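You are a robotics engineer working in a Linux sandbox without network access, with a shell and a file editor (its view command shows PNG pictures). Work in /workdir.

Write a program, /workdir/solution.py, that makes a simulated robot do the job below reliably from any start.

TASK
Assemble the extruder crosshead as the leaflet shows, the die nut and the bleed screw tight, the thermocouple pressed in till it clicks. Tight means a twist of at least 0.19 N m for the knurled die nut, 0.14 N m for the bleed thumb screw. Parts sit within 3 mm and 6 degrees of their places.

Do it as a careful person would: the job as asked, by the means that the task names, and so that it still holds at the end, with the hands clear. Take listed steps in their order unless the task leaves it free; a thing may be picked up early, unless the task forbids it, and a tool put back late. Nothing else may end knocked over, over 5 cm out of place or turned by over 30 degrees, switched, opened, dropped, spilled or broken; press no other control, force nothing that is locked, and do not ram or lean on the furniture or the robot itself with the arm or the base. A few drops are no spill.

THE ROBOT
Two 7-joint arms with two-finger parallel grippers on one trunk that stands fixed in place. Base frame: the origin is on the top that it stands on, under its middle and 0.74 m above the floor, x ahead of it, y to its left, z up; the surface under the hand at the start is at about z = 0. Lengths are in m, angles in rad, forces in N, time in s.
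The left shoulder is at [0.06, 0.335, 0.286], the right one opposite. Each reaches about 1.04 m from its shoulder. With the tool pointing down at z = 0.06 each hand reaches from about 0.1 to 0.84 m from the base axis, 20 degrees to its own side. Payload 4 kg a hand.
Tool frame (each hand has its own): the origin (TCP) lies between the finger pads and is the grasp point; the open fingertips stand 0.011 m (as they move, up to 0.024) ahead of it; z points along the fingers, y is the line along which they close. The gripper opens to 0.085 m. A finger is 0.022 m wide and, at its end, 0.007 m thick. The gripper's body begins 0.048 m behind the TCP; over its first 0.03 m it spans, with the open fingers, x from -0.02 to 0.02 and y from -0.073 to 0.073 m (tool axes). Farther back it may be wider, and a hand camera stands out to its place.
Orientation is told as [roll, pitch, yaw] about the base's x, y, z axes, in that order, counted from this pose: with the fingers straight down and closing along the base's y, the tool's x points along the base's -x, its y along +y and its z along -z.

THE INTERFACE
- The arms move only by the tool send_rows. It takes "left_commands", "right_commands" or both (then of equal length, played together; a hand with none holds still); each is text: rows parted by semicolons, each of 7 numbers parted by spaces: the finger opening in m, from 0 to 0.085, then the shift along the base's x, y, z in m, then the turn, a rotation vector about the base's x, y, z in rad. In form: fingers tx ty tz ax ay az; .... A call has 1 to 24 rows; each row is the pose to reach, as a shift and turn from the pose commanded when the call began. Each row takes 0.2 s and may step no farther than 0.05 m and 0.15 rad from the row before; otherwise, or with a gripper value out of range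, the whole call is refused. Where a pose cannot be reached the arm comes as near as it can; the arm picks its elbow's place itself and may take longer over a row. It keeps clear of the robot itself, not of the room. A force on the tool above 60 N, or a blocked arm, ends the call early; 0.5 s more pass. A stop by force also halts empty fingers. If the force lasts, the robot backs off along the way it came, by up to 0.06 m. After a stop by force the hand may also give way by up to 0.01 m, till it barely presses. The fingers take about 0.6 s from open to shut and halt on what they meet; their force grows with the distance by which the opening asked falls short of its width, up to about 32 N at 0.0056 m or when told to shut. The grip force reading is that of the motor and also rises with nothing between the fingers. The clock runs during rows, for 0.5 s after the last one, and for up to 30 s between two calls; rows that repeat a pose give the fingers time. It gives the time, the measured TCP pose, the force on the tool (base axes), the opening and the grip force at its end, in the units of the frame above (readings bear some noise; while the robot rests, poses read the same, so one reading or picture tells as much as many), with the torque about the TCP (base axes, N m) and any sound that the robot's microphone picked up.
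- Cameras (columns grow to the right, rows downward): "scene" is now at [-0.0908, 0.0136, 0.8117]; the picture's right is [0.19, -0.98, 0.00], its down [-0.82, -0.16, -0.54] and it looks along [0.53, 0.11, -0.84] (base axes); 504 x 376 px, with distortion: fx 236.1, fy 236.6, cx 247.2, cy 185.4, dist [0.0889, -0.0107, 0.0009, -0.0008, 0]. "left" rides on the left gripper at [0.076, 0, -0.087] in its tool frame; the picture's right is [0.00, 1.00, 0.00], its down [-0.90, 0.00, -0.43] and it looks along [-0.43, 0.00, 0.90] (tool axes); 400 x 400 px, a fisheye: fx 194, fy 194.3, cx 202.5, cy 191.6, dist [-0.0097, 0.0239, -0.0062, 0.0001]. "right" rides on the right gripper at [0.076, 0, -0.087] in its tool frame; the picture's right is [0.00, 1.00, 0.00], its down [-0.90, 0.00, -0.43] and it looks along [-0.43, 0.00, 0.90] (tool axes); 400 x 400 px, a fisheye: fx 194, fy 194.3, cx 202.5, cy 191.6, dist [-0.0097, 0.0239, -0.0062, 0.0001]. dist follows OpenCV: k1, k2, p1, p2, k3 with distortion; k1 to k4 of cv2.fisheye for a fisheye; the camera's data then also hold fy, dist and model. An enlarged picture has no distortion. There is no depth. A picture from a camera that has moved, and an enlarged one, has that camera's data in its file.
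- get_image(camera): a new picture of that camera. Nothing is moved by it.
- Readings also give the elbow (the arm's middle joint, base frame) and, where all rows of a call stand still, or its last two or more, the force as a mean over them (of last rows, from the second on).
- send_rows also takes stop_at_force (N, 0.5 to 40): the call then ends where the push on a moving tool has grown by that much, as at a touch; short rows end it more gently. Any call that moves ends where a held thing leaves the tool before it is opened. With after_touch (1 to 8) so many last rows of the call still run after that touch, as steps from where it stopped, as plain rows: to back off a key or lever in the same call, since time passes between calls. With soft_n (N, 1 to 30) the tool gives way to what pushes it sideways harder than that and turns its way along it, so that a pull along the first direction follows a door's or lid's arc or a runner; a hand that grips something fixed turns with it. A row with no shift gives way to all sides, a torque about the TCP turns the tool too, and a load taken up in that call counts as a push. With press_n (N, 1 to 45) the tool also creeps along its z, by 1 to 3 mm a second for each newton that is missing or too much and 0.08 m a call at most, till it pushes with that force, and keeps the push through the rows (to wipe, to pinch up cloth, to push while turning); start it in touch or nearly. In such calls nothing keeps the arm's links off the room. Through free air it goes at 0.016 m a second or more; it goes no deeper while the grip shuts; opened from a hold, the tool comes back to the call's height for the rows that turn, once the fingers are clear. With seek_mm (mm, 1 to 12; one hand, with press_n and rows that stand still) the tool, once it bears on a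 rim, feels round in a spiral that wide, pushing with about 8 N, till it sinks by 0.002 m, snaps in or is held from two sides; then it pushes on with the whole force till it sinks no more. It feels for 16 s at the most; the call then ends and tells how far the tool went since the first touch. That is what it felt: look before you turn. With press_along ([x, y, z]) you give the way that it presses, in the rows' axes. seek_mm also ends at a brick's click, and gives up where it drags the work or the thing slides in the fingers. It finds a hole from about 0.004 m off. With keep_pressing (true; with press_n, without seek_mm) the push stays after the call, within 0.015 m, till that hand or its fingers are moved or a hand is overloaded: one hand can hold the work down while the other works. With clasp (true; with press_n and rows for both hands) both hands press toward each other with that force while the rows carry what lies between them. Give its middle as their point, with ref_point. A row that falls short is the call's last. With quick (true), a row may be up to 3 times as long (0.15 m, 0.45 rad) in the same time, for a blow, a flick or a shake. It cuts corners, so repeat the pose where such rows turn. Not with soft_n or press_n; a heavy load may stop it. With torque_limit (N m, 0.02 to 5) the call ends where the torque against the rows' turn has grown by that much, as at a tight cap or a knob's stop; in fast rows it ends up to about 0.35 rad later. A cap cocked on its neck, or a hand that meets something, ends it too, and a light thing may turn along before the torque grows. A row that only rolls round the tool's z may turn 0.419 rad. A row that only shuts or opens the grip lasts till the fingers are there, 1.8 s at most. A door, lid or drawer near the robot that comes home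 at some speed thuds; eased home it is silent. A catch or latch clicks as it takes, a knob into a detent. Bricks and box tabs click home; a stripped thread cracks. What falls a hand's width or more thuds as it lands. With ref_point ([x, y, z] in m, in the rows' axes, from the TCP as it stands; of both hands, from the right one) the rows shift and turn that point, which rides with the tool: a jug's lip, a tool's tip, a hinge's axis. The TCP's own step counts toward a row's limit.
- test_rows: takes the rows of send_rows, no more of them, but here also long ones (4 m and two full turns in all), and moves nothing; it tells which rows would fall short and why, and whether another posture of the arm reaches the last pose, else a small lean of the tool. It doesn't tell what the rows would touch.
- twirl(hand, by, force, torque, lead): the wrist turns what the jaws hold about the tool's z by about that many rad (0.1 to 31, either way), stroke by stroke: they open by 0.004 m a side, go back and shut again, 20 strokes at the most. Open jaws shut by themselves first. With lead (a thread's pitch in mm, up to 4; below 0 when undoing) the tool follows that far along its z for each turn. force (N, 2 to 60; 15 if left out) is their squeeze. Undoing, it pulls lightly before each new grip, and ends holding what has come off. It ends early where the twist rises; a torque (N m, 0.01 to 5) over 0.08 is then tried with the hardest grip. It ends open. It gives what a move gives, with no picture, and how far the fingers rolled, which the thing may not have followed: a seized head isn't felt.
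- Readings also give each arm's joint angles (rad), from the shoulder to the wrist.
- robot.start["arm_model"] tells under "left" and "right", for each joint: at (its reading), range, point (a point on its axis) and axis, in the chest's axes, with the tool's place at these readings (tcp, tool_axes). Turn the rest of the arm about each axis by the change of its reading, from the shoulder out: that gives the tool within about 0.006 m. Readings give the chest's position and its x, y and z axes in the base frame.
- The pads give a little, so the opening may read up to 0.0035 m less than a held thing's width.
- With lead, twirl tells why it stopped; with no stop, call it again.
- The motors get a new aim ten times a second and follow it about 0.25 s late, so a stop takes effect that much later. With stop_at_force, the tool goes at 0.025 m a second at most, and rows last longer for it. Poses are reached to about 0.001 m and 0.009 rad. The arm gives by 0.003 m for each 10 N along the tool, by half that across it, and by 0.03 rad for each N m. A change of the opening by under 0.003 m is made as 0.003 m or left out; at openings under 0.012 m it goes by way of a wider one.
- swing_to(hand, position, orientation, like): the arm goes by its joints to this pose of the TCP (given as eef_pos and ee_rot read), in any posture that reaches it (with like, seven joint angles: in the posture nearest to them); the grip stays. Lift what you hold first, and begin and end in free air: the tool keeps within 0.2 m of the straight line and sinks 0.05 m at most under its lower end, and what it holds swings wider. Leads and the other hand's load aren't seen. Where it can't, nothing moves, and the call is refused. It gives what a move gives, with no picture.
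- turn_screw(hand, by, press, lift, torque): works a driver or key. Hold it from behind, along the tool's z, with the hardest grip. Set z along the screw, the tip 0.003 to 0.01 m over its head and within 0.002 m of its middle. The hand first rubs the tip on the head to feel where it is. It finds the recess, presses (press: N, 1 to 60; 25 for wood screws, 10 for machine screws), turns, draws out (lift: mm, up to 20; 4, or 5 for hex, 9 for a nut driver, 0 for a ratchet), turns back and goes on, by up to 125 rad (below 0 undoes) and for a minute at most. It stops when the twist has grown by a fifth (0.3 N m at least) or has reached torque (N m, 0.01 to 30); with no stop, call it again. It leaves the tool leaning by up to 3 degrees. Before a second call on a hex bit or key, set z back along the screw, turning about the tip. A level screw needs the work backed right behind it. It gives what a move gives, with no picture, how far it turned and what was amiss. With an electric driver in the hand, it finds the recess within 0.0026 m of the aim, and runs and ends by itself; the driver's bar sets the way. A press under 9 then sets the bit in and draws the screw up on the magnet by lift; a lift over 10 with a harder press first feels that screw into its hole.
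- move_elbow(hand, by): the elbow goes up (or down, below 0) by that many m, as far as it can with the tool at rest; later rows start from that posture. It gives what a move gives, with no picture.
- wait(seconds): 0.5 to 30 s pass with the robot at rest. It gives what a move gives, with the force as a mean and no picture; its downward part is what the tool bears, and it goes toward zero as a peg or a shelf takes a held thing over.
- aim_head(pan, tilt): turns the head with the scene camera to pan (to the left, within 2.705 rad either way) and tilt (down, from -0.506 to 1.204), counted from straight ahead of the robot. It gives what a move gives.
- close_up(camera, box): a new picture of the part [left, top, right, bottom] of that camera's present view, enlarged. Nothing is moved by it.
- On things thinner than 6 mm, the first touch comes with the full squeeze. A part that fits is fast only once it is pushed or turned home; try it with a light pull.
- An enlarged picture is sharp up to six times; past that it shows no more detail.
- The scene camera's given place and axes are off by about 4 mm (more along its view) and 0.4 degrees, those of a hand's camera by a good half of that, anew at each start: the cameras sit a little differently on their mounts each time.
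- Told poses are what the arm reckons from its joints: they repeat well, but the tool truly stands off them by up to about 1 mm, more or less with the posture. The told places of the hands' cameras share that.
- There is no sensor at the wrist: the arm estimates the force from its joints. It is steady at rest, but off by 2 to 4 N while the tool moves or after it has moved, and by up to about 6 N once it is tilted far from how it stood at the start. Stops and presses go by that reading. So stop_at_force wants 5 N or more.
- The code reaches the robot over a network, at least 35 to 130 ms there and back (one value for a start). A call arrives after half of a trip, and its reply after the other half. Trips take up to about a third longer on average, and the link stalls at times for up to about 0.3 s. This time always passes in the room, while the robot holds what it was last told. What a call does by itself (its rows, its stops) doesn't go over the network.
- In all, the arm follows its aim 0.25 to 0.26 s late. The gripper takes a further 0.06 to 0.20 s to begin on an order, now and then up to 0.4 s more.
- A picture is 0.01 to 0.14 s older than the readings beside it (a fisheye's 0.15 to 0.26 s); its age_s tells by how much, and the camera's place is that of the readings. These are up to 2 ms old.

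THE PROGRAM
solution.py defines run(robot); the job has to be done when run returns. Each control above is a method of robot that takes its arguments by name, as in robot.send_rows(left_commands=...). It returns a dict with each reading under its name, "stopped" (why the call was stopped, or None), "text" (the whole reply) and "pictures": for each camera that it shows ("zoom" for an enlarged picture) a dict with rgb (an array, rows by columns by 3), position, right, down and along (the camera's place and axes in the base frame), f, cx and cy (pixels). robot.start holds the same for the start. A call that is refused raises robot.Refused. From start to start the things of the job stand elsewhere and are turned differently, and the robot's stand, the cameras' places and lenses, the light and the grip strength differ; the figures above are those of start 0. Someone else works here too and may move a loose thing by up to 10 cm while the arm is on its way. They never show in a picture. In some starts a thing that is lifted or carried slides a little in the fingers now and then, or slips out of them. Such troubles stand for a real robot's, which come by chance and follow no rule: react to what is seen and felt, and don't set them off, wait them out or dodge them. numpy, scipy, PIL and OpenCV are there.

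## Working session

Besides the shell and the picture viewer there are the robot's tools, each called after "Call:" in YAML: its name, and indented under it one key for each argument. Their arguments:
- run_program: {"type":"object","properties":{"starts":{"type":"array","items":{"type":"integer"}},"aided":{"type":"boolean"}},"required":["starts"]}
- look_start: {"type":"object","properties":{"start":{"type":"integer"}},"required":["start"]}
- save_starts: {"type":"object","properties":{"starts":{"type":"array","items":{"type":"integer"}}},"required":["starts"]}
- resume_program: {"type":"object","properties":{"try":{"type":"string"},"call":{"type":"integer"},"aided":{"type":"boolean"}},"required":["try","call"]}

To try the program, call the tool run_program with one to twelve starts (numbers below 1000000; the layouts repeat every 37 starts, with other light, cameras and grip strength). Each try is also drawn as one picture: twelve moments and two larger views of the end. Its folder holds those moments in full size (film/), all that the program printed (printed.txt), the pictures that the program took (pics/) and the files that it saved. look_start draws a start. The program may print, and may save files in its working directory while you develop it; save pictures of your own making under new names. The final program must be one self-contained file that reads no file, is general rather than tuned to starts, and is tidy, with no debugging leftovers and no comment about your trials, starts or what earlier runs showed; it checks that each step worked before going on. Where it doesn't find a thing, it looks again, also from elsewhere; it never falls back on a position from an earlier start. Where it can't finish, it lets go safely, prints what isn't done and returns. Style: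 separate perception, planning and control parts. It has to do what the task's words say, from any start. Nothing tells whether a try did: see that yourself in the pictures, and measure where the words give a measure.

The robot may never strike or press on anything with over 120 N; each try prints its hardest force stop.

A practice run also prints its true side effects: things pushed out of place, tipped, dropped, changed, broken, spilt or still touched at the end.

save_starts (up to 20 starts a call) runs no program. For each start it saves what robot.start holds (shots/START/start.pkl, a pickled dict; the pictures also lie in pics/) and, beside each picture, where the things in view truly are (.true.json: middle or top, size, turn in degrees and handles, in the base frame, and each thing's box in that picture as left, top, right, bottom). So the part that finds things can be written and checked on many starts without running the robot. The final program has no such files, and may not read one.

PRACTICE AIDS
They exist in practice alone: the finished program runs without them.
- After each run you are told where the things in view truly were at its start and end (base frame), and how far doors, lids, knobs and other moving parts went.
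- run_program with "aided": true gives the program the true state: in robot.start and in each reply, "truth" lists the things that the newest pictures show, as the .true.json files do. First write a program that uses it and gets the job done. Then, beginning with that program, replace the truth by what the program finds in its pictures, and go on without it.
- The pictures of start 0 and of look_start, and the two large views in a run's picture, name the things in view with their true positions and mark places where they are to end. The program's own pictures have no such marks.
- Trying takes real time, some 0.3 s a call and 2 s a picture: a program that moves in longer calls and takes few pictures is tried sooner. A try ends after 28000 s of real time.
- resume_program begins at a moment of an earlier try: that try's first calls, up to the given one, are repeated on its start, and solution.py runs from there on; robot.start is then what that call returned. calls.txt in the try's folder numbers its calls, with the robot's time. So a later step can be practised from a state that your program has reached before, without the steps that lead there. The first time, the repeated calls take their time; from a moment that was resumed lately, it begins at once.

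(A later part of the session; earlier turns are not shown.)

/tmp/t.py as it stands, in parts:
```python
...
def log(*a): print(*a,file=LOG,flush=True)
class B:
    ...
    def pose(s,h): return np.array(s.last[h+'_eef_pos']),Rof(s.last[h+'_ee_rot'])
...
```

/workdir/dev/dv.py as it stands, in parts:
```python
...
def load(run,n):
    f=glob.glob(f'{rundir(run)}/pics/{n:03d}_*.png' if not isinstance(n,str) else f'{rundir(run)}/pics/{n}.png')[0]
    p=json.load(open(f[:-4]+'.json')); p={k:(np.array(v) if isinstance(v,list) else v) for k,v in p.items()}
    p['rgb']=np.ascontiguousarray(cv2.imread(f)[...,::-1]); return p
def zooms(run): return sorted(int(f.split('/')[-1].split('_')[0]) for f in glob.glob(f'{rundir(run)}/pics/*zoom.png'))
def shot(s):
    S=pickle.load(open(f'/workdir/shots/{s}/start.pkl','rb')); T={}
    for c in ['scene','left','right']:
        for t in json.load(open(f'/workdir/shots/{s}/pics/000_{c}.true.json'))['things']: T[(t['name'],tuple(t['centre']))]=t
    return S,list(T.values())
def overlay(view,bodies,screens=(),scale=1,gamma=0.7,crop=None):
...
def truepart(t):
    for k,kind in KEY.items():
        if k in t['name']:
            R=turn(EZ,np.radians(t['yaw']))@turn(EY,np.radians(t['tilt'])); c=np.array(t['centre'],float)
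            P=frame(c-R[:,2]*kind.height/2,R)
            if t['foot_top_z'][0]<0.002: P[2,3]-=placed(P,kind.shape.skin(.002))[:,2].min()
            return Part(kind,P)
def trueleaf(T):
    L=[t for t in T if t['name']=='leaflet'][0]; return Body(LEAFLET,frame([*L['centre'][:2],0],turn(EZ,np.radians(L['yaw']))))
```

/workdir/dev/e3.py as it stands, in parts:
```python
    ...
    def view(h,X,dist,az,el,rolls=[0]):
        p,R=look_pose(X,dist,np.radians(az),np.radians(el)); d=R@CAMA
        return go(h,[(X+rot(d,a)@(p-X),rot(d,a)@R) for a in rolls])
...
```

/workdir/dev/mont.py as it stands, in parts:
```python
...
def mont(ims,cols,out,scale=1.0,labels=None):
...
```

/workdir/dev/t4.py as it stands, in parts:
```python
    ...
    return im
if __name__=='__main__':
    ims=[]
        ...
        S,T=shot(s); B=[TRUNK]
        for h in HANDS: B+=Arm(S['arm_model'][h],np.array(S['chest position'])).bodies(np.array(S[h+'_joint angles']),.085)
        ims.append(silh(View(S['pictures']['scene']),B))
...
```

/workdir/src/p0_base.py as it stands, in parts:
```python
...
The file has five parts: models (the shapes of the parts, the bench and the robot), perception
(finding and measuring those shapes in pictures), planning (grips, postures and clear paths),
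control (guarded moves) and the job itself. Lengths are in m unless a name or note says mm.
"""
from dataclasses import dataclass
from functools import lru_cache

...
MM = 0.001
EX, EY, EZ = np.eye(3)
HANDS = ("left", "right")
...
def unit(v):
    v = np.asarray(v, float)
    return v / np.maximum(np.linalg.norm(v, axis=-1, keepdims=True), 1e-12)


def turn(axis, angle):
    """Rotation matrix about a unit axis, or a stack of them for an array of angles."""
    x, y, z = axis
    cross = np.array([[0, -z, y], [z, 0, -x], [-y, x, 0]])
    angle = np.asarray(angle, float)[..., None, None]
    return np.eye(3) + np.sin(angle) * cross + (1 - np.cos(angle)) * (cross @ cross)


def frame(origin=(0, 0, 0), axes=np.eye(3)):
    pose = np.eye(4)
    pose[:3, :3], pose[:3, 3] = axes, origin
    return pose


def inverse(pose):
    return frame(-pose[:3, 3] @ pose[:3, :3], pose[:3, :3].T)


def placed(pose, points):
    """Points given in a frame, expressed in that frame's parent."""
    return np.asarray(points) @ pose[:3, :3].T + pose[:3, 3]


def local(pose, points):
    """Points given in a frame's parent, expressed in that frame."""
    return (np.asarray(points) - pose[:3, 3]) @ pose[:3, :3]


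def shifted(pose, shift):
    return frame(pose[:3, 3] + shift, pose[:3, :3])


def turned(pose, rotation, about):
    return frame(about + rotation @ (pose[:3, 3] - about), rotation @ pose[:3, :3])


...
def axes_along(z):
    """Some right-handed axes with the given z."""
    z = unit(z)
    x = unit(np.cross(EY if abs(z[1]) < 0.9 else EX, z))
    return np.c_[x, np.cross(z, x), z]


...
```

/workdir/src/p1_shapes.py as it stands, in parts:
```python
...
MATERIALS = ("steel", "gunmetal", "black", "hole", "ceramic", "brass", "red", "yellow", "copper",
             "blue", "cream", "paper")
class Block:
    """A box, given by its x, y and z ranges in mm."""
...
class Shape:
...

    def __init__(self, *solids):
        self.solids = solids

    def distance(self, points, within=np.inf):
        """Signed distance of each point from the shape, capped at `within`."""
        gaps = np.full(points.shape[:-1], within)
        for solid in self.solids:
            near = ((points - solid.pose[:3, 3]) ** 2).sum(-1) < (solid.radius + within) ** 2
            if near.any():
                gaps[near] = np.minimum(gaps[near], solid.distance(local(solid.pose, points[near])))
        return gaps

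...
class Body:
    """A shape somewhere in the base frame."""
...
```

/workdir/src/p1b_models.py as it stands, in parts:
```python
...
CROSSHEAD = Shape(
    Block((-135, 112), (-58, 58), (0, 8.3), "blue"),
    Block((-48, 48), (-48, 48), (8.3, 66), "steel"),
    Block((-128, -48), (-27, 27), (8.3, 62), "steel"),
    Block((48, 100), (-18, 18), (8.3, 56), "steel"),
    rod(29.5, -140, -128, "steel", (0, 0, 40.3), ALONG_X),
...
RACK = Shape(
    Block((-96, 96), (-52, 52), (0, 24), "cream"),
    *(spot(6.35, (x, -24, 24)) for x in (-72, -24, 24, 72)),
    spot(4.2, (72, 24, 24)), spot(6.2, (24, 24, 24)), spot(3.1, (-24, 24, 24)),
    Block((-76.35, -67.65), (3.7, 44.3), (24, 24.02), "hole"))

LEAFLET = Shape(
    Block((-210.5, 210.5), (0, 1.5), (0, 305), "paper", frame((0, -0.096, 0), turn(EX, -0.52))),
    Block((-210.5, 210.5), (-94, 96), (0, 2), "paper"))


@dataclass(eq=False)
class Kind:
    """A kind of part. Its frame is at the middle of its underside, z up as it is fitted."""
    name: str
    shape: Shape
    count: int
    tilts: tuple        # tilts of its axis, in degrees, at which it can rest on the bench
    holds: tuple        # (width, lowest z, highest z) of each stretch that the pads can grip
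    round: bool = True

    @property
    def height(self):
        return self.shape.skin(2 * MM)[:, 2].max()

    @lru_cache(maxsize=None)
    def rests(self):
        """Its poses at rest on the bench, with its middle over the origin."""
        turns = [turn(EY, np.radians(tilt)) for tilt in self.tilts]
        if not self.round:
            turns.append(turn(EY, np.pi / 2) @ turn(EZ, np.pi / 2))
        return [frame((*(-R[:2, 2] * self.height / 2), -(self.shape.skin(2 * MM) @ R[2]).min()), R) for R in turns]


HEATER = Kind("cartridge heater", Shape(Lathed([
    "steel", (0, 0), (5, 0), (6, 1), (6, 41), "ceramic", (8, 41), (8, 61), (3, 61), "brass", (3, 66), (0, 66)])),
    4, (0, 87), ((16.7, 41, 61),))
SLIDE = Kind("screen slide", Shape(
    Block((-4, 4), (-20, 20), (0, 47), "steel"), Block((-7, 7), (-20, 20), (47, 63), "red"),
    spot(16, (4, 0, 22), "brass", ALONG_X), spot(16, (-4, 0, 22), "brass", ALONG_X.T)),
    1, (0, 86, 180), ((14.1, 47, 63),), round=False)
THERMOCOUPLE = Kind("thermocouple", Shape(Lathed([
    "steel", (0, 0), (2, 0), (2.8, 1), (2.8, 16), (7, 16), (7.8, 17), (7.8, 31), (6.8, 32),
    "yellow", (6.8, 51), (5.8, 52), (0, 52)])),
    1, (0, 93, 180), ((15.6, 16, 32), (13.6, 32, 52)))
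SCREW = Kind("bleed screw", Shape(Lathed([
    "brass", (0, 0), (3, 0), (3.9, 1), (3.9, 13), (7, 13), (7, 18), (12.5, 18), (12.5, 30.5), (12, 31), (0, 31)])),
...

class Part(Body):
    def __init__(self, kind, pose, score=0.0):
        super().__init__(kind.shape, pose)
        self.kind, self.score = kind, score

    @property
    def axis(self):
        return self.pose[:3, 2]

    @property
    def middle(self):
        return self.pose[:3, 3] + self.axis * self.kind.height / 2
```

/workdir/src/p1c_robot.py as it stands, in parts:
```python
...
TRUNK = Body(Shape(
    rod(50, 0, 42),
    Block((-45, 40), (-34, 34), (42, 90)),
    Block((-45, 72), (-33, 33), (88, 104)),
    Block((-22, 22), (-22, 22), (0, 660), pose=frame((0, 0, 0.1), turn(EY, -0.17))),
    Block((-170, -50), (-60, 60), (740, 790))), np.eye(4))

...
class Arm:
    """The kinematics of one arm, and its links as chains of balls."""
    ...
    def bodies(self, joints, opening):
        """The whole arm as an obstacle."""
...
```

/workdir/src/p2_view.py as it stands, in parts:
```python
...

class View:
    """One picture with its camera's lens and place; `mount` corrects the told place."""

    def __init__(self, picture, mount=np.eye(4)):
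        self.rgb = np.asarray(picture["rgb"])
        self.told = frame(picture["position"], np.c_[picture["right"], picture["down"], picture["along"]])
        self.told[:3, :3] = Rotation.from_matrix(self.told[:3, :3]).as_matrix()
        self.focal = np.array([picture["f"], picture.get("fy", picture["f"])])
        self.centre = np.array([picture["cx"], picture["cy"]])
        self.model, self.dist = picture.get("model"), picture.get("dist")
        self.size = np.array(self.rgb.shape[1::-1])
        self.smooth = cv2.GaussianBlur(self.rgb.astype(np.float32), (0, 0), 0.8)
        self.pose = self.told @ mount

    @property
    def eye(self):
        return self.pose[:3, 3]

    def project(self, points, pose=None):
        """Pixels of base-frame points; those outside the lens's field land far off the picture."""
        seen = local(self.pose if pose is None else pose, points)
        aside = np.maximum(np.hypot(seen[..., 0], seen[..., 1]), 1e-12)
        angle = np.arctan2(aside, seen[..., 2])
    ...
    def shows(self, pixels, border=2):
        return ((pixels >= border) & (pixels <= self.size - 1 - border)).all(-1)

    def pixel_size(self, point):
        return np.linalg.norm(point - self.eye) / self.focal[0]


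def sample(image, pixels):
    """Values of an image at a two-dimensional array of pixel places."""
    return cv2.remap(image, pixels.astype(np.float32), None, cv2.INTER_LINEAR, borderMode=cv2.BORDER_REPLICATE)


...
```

```bash
cd /workdir; python3 - <<'E'
s=open('src/p1_shapes.py').read()
s=s.replace('''    def __init__(self, *solids):
        self.solids = solids
''','''    def __init__(self, *solids):
        self.solids = solids
        middles = np.array([solid.pose[:3, 3] for solid in solids])
        self.middle = (middles.min(0) + middles.max(0)) / 2
        self.radius = max(np.linalg.norm(m - self.middle) + solid.radius for m, solid in zip(middles, solids))
''')
a=s.index('    def distance(self, points, within=np.inf):\n        return self.shape.distance')
s=s[:a]+'''    @property
    def middle(self):
        return placed(self.pose, self.shape.middle)

    def moved(self, pose):
        return replace(self, pose=pose)

    def distance(self, points, within=np.inf):
        gaps = np.full(points.shape[:-1], within)
        near = ((points - self.middle) ** 2).sum(-1) < (self.shape.radius + within) ** 2
        if near.any():
            gaps[near] = self.shape.distance(local(self.pose, points[near]), within)
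        return gaps

    def hit(self, eye, rays):
        """Range, normal and material where each ray from the eye meets the body."""
        ranges, normals, materials = self.shape.hit(local(self.pose, eye), rays @ self.pose[:3, :3])
        return ranges, normals @ self.pose[:3, :3].T, materials

    def hides(self, points, eye):
        """Whether the body stands between each point and the eye."""
        points, eye = local(self.pose, points), local(self.pose, eye)
        rays = unit(eye - points)
        return self.shape.hit(points + 0.4 * MM * rays, rays)[0] < np.linalg.norm(eye - points, axis=1) - 0.02
'''
open('src/p1_shapes.py','w').write(s)
s=open('src/p0_base.py').read()
s=s.replace('import dataclass','import dataclass, replace')
open('src/p0_base.py','w').write(s)
s=open('src/p1b_models.py').read()
a=s.index('class Part(Body)')
s=s[:a]+'''@dataclass(eq=False)
class Part(Body):
    kind: Kind
    score: float = 0.0

    @property
    def axis(self):
        return self.pose[:3, 2]
'''
open('src/p1b_models.py','w').write(s)
s=open('dev/dv.py').read()
s=s.replace('return Part(kind,P)','return Part(kind.shape,P,kind)')
open('dev/dv.py','w').write(s)
s=open('src/p1c_robot.py').read()
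s=s.replace('''    Block((-22, 22), (-22, 22), (0, 660), pose=frame((0, 0, 0.1), turn(EY, -0.17))),
    Block((-170, -50), (-60, 60), (740, 790))), np.eye(4))''','''    Block((-30, 16), (-22, 22), (0, 640), pose=frame((0, 0, 0.1), turn(EY, -0.19)))), np.eye(4))''')
open('src/p1c_robot.py','w').write(s)
s=open('src/p2_view.py').read()
s=s.replace('''        self.pose = self.told @ mount

''','''        self.pose = self.told @ mount

    @cached_property
    def mat(self):
        """The tint of the green bench mat in this picture, which stands for its light."""
        tints = tint(self.smooth[::4, ::4]).reshape(-1, 3)
        green = tints[(tints[:, 1] < -0.04) & (tints[:, 2] < -0.06) & (tints[:, 1:].sum(1) < -0.17)]
        return np.median(green, axis=0) if len(green) > 100 else np.array([4.6, -0.15, -0.19])

''')
s=s.replace('''class View:''','''def tint(rgb):
    """Brightness, redness and blueness, as logarithms, so that a change of light only shifts them."""
    r, g, b = np.moveaxis(np.log(rgb + 10), -1, 0)
    return np.stack([(r + g + b) / 3, r - g, b - g], -1)


class View:''')
open('src/p2_view.py','w').write(s)
s=open('src/p0_base.py').read()
s=s.replace('import lru_cache','import cached_property, lru_cache')
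open('src/p0_base.py','w').write(s)
E
cat > src/p3_match.py <<'E'


# ======================================================================================
# Perception: finding shapes by their colours
# ======================================================================================

# Each material's tint against the mat's, as means and then spreads: first where the surface
# mirrors the bench, then where it mirrors the room above.
TINTS = {}
MAT_SPREADS = ((0.13, 0.022, 0.022), (0.3, 0.035, 0.035))


def likelihood(tints, mean, spread):
    return (1 + (((tints - mean) / spread) ** 2).sum(-1) / 6) ** -4.5 / (14 * np.prod(spread))


class Patch:
    """A grid of sight lines in one view, with the odds that each shows a material and not the mat."""

    def __init__(self, view, points, screens):
        pixels = view.project(points)
        self.view, self.rays = view, unit(points - view.eye)
        self.open = view.shows(pixels)
        for body in screens:
            self.open[self.open] = np.isinf(body.hit(view.eye, self.rays[self.open])[0])
        self.open = cv2.erode(self.open.astype(np.uint8), np.ones((3, 3))) > 0
        self.tints = tint(sample(view.smooth, pixels)) - view.mat
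        self.plain = (0.8 * likelihood(self.tints, 0, MAT_SPREADS[0])
                      + 0.2 * likelihood(self.tints, (-0.25, 0, 0), MAT_SPREADS[1]) + 0.1)
        self.known = {}

    def odds(self, look):
        if look not in self.known:
            numbers = TINTS[MATERIALS[look // 2]][look % 2]
            ratio = likelihood(self.tints, numbers[:3], numbers[3:]) / self.plain
            self.known[look] = (np.log(np.clip(ratio, 0.08, 12)) * self.open).astype(np.float32)
        return self.known[look]


def looks_of(body, eye, rays):
    """What each sight line would show of the body: twice its material's number, plus one where the
    surface mirrors what is above; below zero where the line misses."""
    flat = rays.reshape(-1, 3)
    _, normals, materials = body.hit(eye, flat)
    upward = flat[:, 2] - 2 * (flat * normals).sum(1) * normals[:, 2] > 0
    return (2 * materials + upward).reshape(rays.shape[:2])


def square(view, centre, grain, half):
    """A square grid of points round a centre, facing the view's eye."""
    axes, steps = axes_along(centre - view.eye), np.arange(-half, half + 1) * grain
    return centre + steps[None, :, None] * axes[:, 0] + steps[:, None, None] * axes[:, 1]


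@dataclass
class Match:
    body: Body
    score: float        # the odds summed over its silhouette, in mm²
    quality: float      # their mean over the part of the silhouette that is in sight
    in_sight: float     # that part's share


def slide_to_fit(view, guesses, screens, grain, slack):
    """Slides each of several bodies, all near one place, level to where its colours fit best.
    Returns the matches, the best first."""
    centre, play = np.mean([body.middle for body in guesses], axis=0), int(slack / grain)
    halves = [int(1.1 * (body.shape.radius + np.linalg.norm(body.middle - centre)) / grain) + 1 for body in guesses]
    mid = max(halves) + play
    patch, matches = Patch(view, square(view, centre, grain, mid), screens), []
    for body, half in zip(guesses, halves):
        window, wide = slice(mid - half, mid + half + 1), slice(mid - half - play, mid + half + play + 1)
        looks = looks_of(body, view.eye, patch.rays[window, window])
        scores = sum(cv2.matchTemplate(patch.odds(look)[wide, wide], np.float32(looks == look), cv2.TM_CCORR)
                     for look in np.unique(looks[looks >= 0]))
        row, column = np.unravel_index(scores.argmax(), scores.shape)
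        ray = patch.rays[mid - play + row, mid - play + column]
        shift = view.eye + ray * (centre[2] - view.eye[2]) / ray[2] - centre
        seen = patch.open[wide, wide][row:row + len(looks), column:column + len(looks)][looks >= 0]
        matches.append(Match(body.moved(shifted(body.pose, shift)), scores.max() * (grain / MM) ** 2,
                             scores.max() / max(seen.sum(), 1), seen.mean()))
    return sorted(matches, key=lambda match: -match.score)


def spun(body, angles):
    """Copies of a body turned about the upright through its middle."""
    return [body.moved(turned(body.pose, turn(EZ, angle), body.middle)) for angle in angles]
E
cd dev; cat > train.py <<'E'
from dv import *
def gather(acc,view,body,screens,grain=None):
    g=grain or max(view.pixel_size(body.middle),0.0007); half=int(1.1*body.shape.radius/g)+1
    if half>150: g*=half/150; half=150
    p=Patch(view,square(view,body.middle,g,half),screens); L=looks_of(body,view.eye,p.rays)
    for k in np.unique(L[L>=0]):
        m=(cv2.erode(np.uint8(L==k),np.ones((3,3)))>0)&p.open
        t=p.tints[m]
        if len(t)>=3: acc.setdefault(k,[]).append(t[np.random.randint(len(t),size=min(len(t),30))])
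def table(acc):
    T={}
    for i,m in enumerate(MATERIALS):
        r=[]
        for u in (0,1):
            a=acc.get(2*i+u) or acc.get(2*i+1-u); t=np.vstack(a); md=np.median(t,0); sp=np.maximum((np.percentile(t,88,axis=0)-np.percentile(t,12,axis=0))/2.35,[.15,.03,.03])
            r.append(tuple(float(x) for x in np.r_[md,sp].round(2)))
        T[m]=tuple(r)
    return T
def write(T):
    s=open('/workdir/src/p3_match.py').read(); a=s.index('TINTS = {'); b=s.index('MAT_SPREADS =')
    s=s[:a]+'TINTS = {\n'+',\n'.join(f'    "{m}": {v}' for m,v in T.items())+'}\n'+s[b:]; open('/workdir/src/p3_match.py','w').write(s); print(s[a:s.index('MAT_SPREADS =')])
def robot_bodies(S):
    B=[TRUNK]
    for h in HANDS: B+=Arm(S['arm_model'][h],np.array(S['chest position'])).bodies(np.array(S[h+'_joint angles']),.085)
    return B
if __name__=='__main__':
    acc={}
    par,poses,mounts=pickle.load(open('/tmp/xh2.pkl','rb'))
    for r,P in poses.items():
        for n in zooms(r)[:15:3]: gather(acc,View(load(r,n)),Body(CROSSHEAD,P),[])
        for n in zooms(r)[15:18]: gather(acc,View(load(r,n)),Body(RACK,P@frame((-.2846,-.007,0))),[])
    for s in range(37):
        S,T=shot(s); B=robot_bodies(S)
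        for c in ('scene','left','right'):
            v=View(S['pictures'][c]); gather(acc,v,trueleaf(T),B)
            if c!='scene':
                for t in T:
                    if t['name']!='leaflet': gather(acc,v,truepart(t),B+[trueleaf(T)],v.pixel_size(np.array(t['centre']))*.8)
    print({k:len(v) for k,v in acc.items()}); write(table(acc))
E
python3 train.py
```

```text
{np.int64(0): 356, np.int64(1): 136, np.int64(7): 66, np.int64(19): 15, np.int64(18): 3, np.int64(20): 9, np.int64(21): 9, np.int64(22): 76, np.int64(23): 110, np.int64(8): 189, np.int64(10): 145, np.int64(12): 48, np.int64(13): 58, np.int64(4): 57, np.int64(5): 45, np.int64(17): 43, np.int64(2): 51, np.int64(3): 48, np.int64(6): 38, np.int64(15): 48, np.int64(11): 62, np.int64(9): 71, np.int64(14): 2}
TINTS = {
    "steel": ((-0.33, 0.02, 0.02, 0.18, 0.06, 0.05), (0.58, 0.17, 0.15, 0.2, 0.03, 0.03)),
    "gunmetal": ((-0.57, 0.03, 0.05, 0.17, 0.04, 0.04), (0.48, 0.17, 0.16, 0.18, 0.03, 0.03)),
    "black": ((-1.29, -0.01, 0.05, 0.35, 0.06, 0.07), (-0.44, 0.11, 0.18, 0.24, 0.03, 0.05)),
    "hole": ((-1.21, 0.13, 0.11, 0.59, 0.06, 0.06), (-0.35, 0.18, 0.17, 0.69, 0.06, 0.1)),
    "ceramic": ((0.33, 0.17, 0.07, 0.2, 0.03, 0.03), (0.64, 0.19, 0.09, 0.15, 0.03, 0.03)),
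    "brass": ((-0.58, 0.2, -0.34, 0.25, 0.08, 0.19), (0.29, 0.33, -0.41, 0.26, 0.07, 0.13)),
    "red": ((-0.41, 1.1, 0.02, 0.2, 0.25, 0.04), (0.04, 0.9, 0.08, 0.15, 0.23, 0.04)),
    "yellow": ((0.13, 0.34, -0.3, 0.15, 0.03, 0.07), (0.3, 0.33, -0.58, 0.15, 0.05, 0.19)),
    "copper": ((0.3, 0.46, -0.17, 0.35, 0.17, 0.11), (0.3, 0.46, -0.17, 0.35, 0.17, 0.11)),
    "blue": ((-0.8, -0.23, 0.35, 0.15, 0.09, 0.08), (-0.0, -0.21, 0.43, 0.33, 0.06, 0.03)),
    "cream": ((-0.02, 0.18, 0.03, 0.43, 0.04, 0.03), (0.72, 0.2, 0.07, 0.15, 0.03, 0.03)),
    "paper": ((0.47, 0.2, 0.1, 0.3, 0.03, 0.03), (0.46, 0.2, 0.1, 0.24, 0.03, 0.03))}
```

```bash
cd /workdir; cat >> src/p3_match.py <<'E'


def ground(xs, ys, z):
    """A level grid of points."""
    return np.stack([*np.meshgrid(xs, ys), np.full((len(ys), len(xs)), z)], -1)


def find_crosshead(view, screens):
    """The crosshead, roughly, from a wide view: steel on a blue plate with the rack beside it."""
    points = ground(np.arange(0, 0.9, 0.005), np.arange(-0.6, 0.6, 0.005), 0.02)
    patch = Patch(view, points, screens)
    blue, steel = (cv2.blur(np.maximum(patch.odds(2 * MATERIALS.index(name) + 1), 0), (31, 31))
                   for name in ("blue", "steel"))
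    promise, best = np.minimum(blue, steel), (0, None)
    for _ in range(3):
        seed = points[np.unravel_index(promise.argmax(), promise.shape)] * (1, 1, 0)
        promise[np.linalg.norm(points - seed, axis=2) < 0.18] = 0
        guesses = spun(Body(CROSSHEAD, frame(seed)), np.radians(range(0, 360, 12)))
        for match in slide_to_fit(view, guesses, screens, 6 * MM, 0.1)[:4]:
            rack = slide_to_fit(view, [Body(RACK, match.body.pose @ RACK_PLACE)], screens, 6 * MM, 0.04)[0]
            if match.quality > 0.4 and match.score + max(rack.score, 0) > best[0]:
                best = match.score + max(rack.score, 0), match.body
    return best[1] and settle(view, best[1], screens, 12, 3 * MM, 0.03).body


def settle(view, body, screens, degrees, grain, slack):
    """The best match of a body that is turned by up to so many degrees from where it is thought to be."""
    return slide_to_fit(view, spun(body, np.radians(np.linspace(-degrees, degrees, 13))), screens, grain, slack)[0]
E
python3 - <<'E'
s=open('/workdir/src/p1b_models.py').read()
s=s.replace('''

LEAFLET = ''','''
RACK_PLACE = frame((-0.285, -0.007, 0))

LEAFLET = ''')
open('/workdir/src/p1b_models.py','w').write(s)
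E
cd dev; cat > t6.py <<'E'
from train import *
res={}; ims=[]
for s in range(37):
    S,T=shot(s); B=robot_bodies(S); v=View(S['pictures']['scene']); t=time.time()
    x=find_crosshead(v,B); t=time.time()-t
    if x is None: print(s,'none'); continue
    r=settle(v,Body(RACK,x.pose@RACK_PLACE),B,10,3*MM,.03); L=trueleaf(T)
    l=settle(v,Body(LEAFLET,x.pose@frame((0,.29,0))),B+[x],24,10*MM,.2); l=settle(v,l.body,B+[x],6,6*MM,.03)
    yaw=lambda P: np.degrees(np.arctan2(P[1,0],P[0,0]))
    a=inverse(x.pose)@r.body.pose; b=inverse(x.pose)@L.pose; e=inverse(L.pose)@l.body.pose
    print(s,'%.1fs'%t,x.pose[:2,3].round(3),round(yaw(x.pose)),'rack',a[:2,3].round(3),round(yaw(a)),'%.1f'%r.quality,'leaf',b[:2,3].round(2),round(yaw(b)),'err',(e[:2,3]*1000).round(),round(yaw(e)),'%.1f'%l.quality)
    res[s]=(x.pose,r.body.pose); ims.append(overlay(v,[x,r.body],scale=4,crop=240))
pickle.dump(res,open('/workdir/dev/bench0.pkl','wb')); mont(ims,8,'/workdir/pics/m.png')
E
python3 t6.py
```

```text
0 1.6s [0.541 0.05 ] 180 rack [-0.29  -0.007] -2 2.4 leaf [0.01 0.31] 6 err [-22. 243.] 23 2.3
1 1.6s [0.347 0.21 ] -136 rack [-0.284 -0.011] 3 2.5 leaf [-0.11  0.3 ] 7 err [184. 294.] 1 2.5
2 1.5s [ 0.251 -0.057] -90 rack [-0.285 -0.004] 0 2.5 leaf [-0.08  0.31] 1 err [125. 208.] 5 2.3
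3 1.6s [0.202 0.193] -90 rack [-0.28   0.003] -5 2.4 leaf [-0.13  0.28] -11 err [11. 11.] -7 2.4
4 1.5s [0.54  0.046] 180 rack [-0.285 -0.004] 0 2.4 leaf [0.05 0.3 ] -5 err [-6. 11.] 0 2.3
5 1.5s [ 0.258 -0.058] -90 rack [-0.285 -0.004] -2 2.5 leaf [-0.12  0.28] -5 err [-17.  69.] 18 2.4
6 1.7s [0.211 0.099] -90 rack [-0.283 -0.001] -2 2.4 leaf [0.07 0.27] -7 err [-6. 28.] 7 2.3
7 1.4s [0.543 0.053] 180 rack [-0.285 -0.007] 2 2.5 leaf [-0.04  0.3 ] 1 err [ -1. 256.] 24 2.4
8 1.5s [ 0.254 -0.164] -90 rack [-0.285 -0.004] 0 2.5 leaf [0.03 0.3 ] -8 err [-8. 87.] 6 2.4
9 1.4s [ 0.252 -0.157] -90 rack [-0.288 -0.007] 0 2.5 leaf [-0.07  0.3 ] -3 err [ 6. 21.] -8 2.4
10 1.5s [ 0.246 -0.058] -90 rack [-0.285 -0.004] 0 2.5 leaf [0.01 0.28] 2 err [ 0. -2.] -3 2.3
11 1.6s [ 0.263 -0.067] -90 rack [-0.291 -0.007] 2 2.5 leaf [-0.02  0.3 ] -6 err [-282.  336.] -8 2.5
12 1.5s [ 0.148 -0.157] -90 rack [-0.288 -0.007] 0 2.5 leaf [-0.06  0.28] -1 err [-1. 82.] 0 2.5
13 1.6s [0.55 0.05] 180 rack [-0.29  -0.004] -3 2.3 leaf [-0.03  0.32] 10 err [-15. 235.] 20 2.4
14 1.6s [ 0.254 -0.062] -90 rack [-0.292 -0.004] 2 2.5 leaf [-0.    0.31] 6 err [ 11. 348.] -14 2.5
15 1.6s [0.249 0.251] -90 rack [-0.282 -0.007] 3 2.2 leaf [-0.01  0.29] 0 err [-28.  76.] 18 2.4
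16 1.6s [ 0.244 -0.168] -90 rack [-0.285 -0.007] 0 2.5 leaf [0.09 0.3 ] 3 err [  0. 305.] -19 2.5
17 1.6s [ 0.256 -0.061] -90 rack [-0.282 -0.007] 2 2.5 leaf [-0.03  0.22] 7 err [1. 5.] -1 2.4
18 1.4s [ 0.248 -0.011] -90 rack [-0.285 -0.007] 2 2.3 leaf [0.05 0.28] -2 err [0. 4.] 1 2.3
19 1.8s [0.283 0.206] -134 rack [-0.284 -0.   ] -2 2.5 leaf [-0.06  0.26] 0 err [107. 348.] 10 2.5
20 1.7s [ 0.253 -0.162] -90 rack [-0.285 -0.007] 0 2.5 leaf [-0.11  0.3 ] 1 err [1. 4.] -1 2.3
21 1.7s [0.547 0.05 ] 180 rack [-0.299 -0.004] -3 2.4 leaf [-0.01  0.25] -1 err [-123.  317.] 19 2.1
22 1.6s [0.252 0.04 ] -90 rack [-0.285 -0.007] -2 2.5 leaf [0.08 0.29] 7 err [-4.  4.] -1 2.3
23 1.6s [ 0.247 -0.111] -90 rack [-0.285 -0.007] 0 2.5 leaf [-0.06  0.31] -5 err [ 2. -6.] -2 2.4
24 1.6s [ 0.247 -0.009] -90 rack [-0.285 -0.004] 2 2.5 leaf [-0.05  0.31] 8 err [-6. -1.] -1 2.3
25 1.6s [0.543 0.054] 180 rack [-0.285 -0.004] -2 2.4 leaf [0.1  0.29] 4 err [-184.  244.] 26 2.2
26 1.6s [ 0.257 -0.07 ] -90 rack [-0.288 -0.007] 2 2.5 leaf [-0.01  0.31] -6 err [-285.  322.] 0 2.5
27 1.6s [ 0.252 -0.061] -90 rack [-0.285 -0.007] 2 2.5 leaf [-0.01  0.31] 14 err [-1. -2.] 0 2.4
28 1.6s [ 0.197 -0.061] -90 rack [-0.282 -0.004] 0 2.3 leaf [-0.11  0.29] -8 err [ 2. -3.] 0 2.4
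29 1.6s [ 0.238 -0.059] -90 rack [-0.285 -0.004] 0 2.5 leaf [0.02 0.29] 16 err [-6. -7.] -3 2.4
30 1.5s [0.247 0.043] -90 rack [-0.286 -0.004] -2 2.5 leaf [-0.03  0.31] -9 err [-2. -3.] 0 2.3
31 1.5s [0.543 0.049] 180 rack [-0.28  -0.004] -2 2.4 leaf [0.   0.29] 9 err [ 40. 236.] 21 2.3
32 1.3s [0.344 0.21 ] -136 rack [-0.284 -0.011] 3 2.5 leaf [0.07 0.28] -6 err [-22. 277.] 28 2.5
33 1.6s [0.348 0.21 ] -134 rack [-0.289 -0.   ] 2 2.5 leaf [0.04 0.29] 3 err [ 73. 249.] 23 2.3
34 1.6s [0.351 0.21 ] -134 rack [-0.289 -0.001] 0 2.5 leaf [-0.04  0.29] -7 err [ 50. 319.] 14 2.5
35 1.6s [0.196 0.045] -90 rack [-0.282 -0.007] 0 2.4 leaf [-0.04  0.3 ] 8 err [-20.  88.] 1 2.4
36 1.6s [ 0.206 -0.216] -90 rack [-0.288 -0.007] 0 2.5 leaf [-0.13  0.26] 5 err [ 5. 31.] -11 2.3
```

View /workdir/pics/m.png

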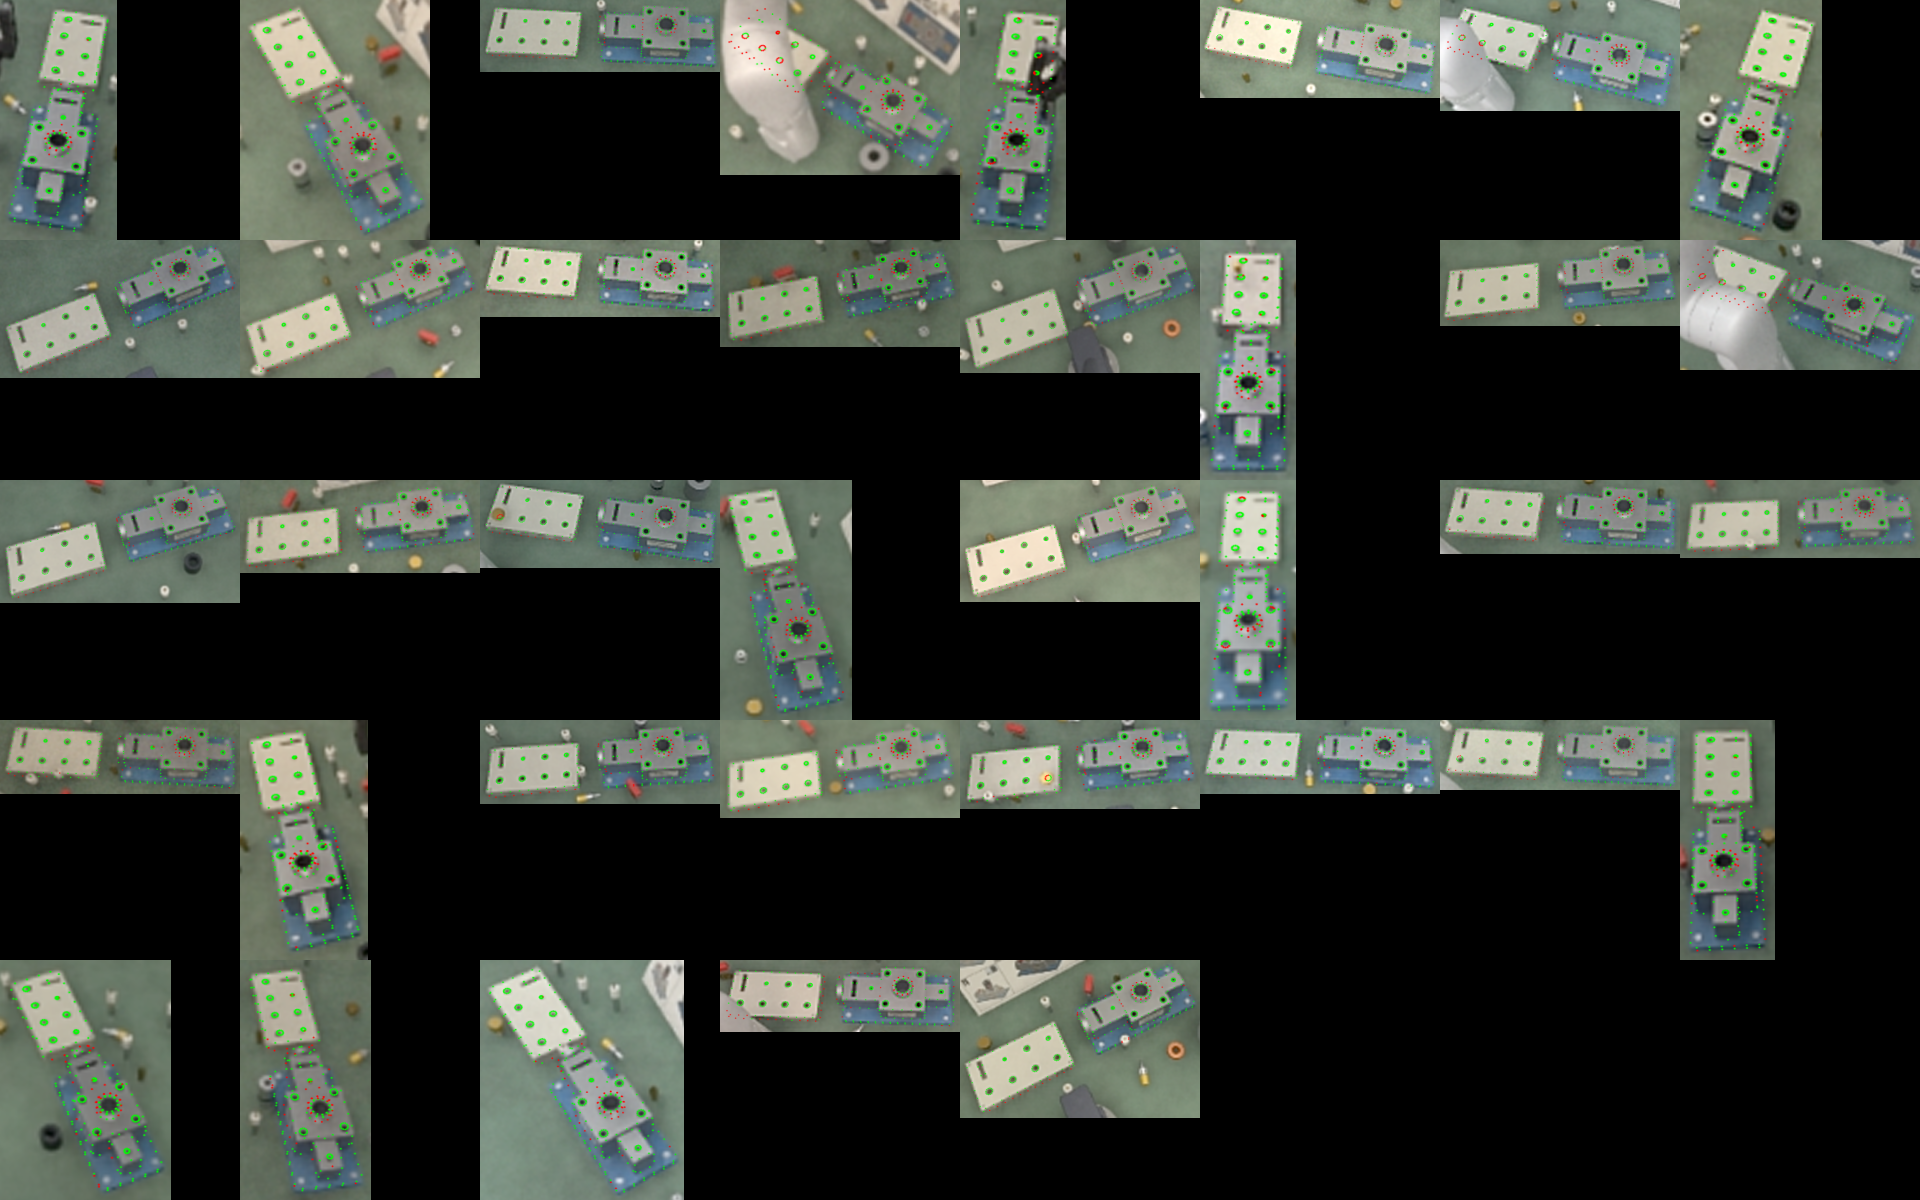

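```bash
cd /workdir/dev; cat > t7.py <<'E'
from train import *
res=pickle.load(open('bench0.pkl','rb')); A=[];W=[]
for s in range(37):
    S,T=shot(s); P=res[s][0]; B=robot_bodies(S)+[trueleaf(T)]
    for c in ('scene',):
        v=View(S['pictures'][c])
        for L,pts in ((A,ground(np.arange(-.9,.9,.002),np.arange(.7,-.55,-.002),0)),(W,ground(np.arange(-.9,.9,.003),np.arange(1.2,-.1,-.003),.48)[...,[0,2,1]])):
            p=Patch(v,placed(P,pts),B); im=sample(v.smooth,v.project(placed(P,pts))); im[~p.open]=np.nan; L.append(im.astype(np.float16))
            if L is W: t=p.tints[p.open&(np.abs(pts[...,0])<.55)&(pts[...,2]>.03)&(pts[...,2]<.35)]; print(np.median(t,0).round(2),end=' ') if s%3==0 else 0
ims=[np.nan_to_num(np.nanmedian(np.array(L,np.float32),0))[...,::-1].astype(np.uint8).copy() for L in (A,W)]
for im,(x0,y0,k) in zip(ims,((-.9,.7,.002),(-.9,1.2,.003))):
    for x in np.arange(-.8,.81,.2): cv2.line(im,(int((x-x0)/k),0),(int((x-x0)/k),999),(0,255,255),1); cv2.putText(im,'%.1f'%x,(int((x-x0)/k),12),0,.4,(0,0,255))
    for y in np.arange(-.4,1.2,.2): cv2.line(im,(0,int((y0-y)/k)),(999,int((y0-y)/k)),(0,255,255),1); cv2.putText(im,'%.1f'%y,(0,int((y0-y)/k)),0,.4,(0,0,255))
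mont(ims,2,'/workdir/pics/m.png')
E
python3 t7.py 2>/dev/null
```

```text
[0.04 0.12 0.16] [0.19 0.14 0.15] [0.16 0.13 0.15] [0.09 0.12 0.15] [0.02 0.12 0.15] [0.07 0.12 0.16] [0.22 0.13 0.15] [0.14 0.13 0.14] [0.21 0.13 0.15] [0.13 0.12 0.16] [0.13 0.13 0.15] [0.05 0.12 0.16] [0.01 0.11 0.16] 
```

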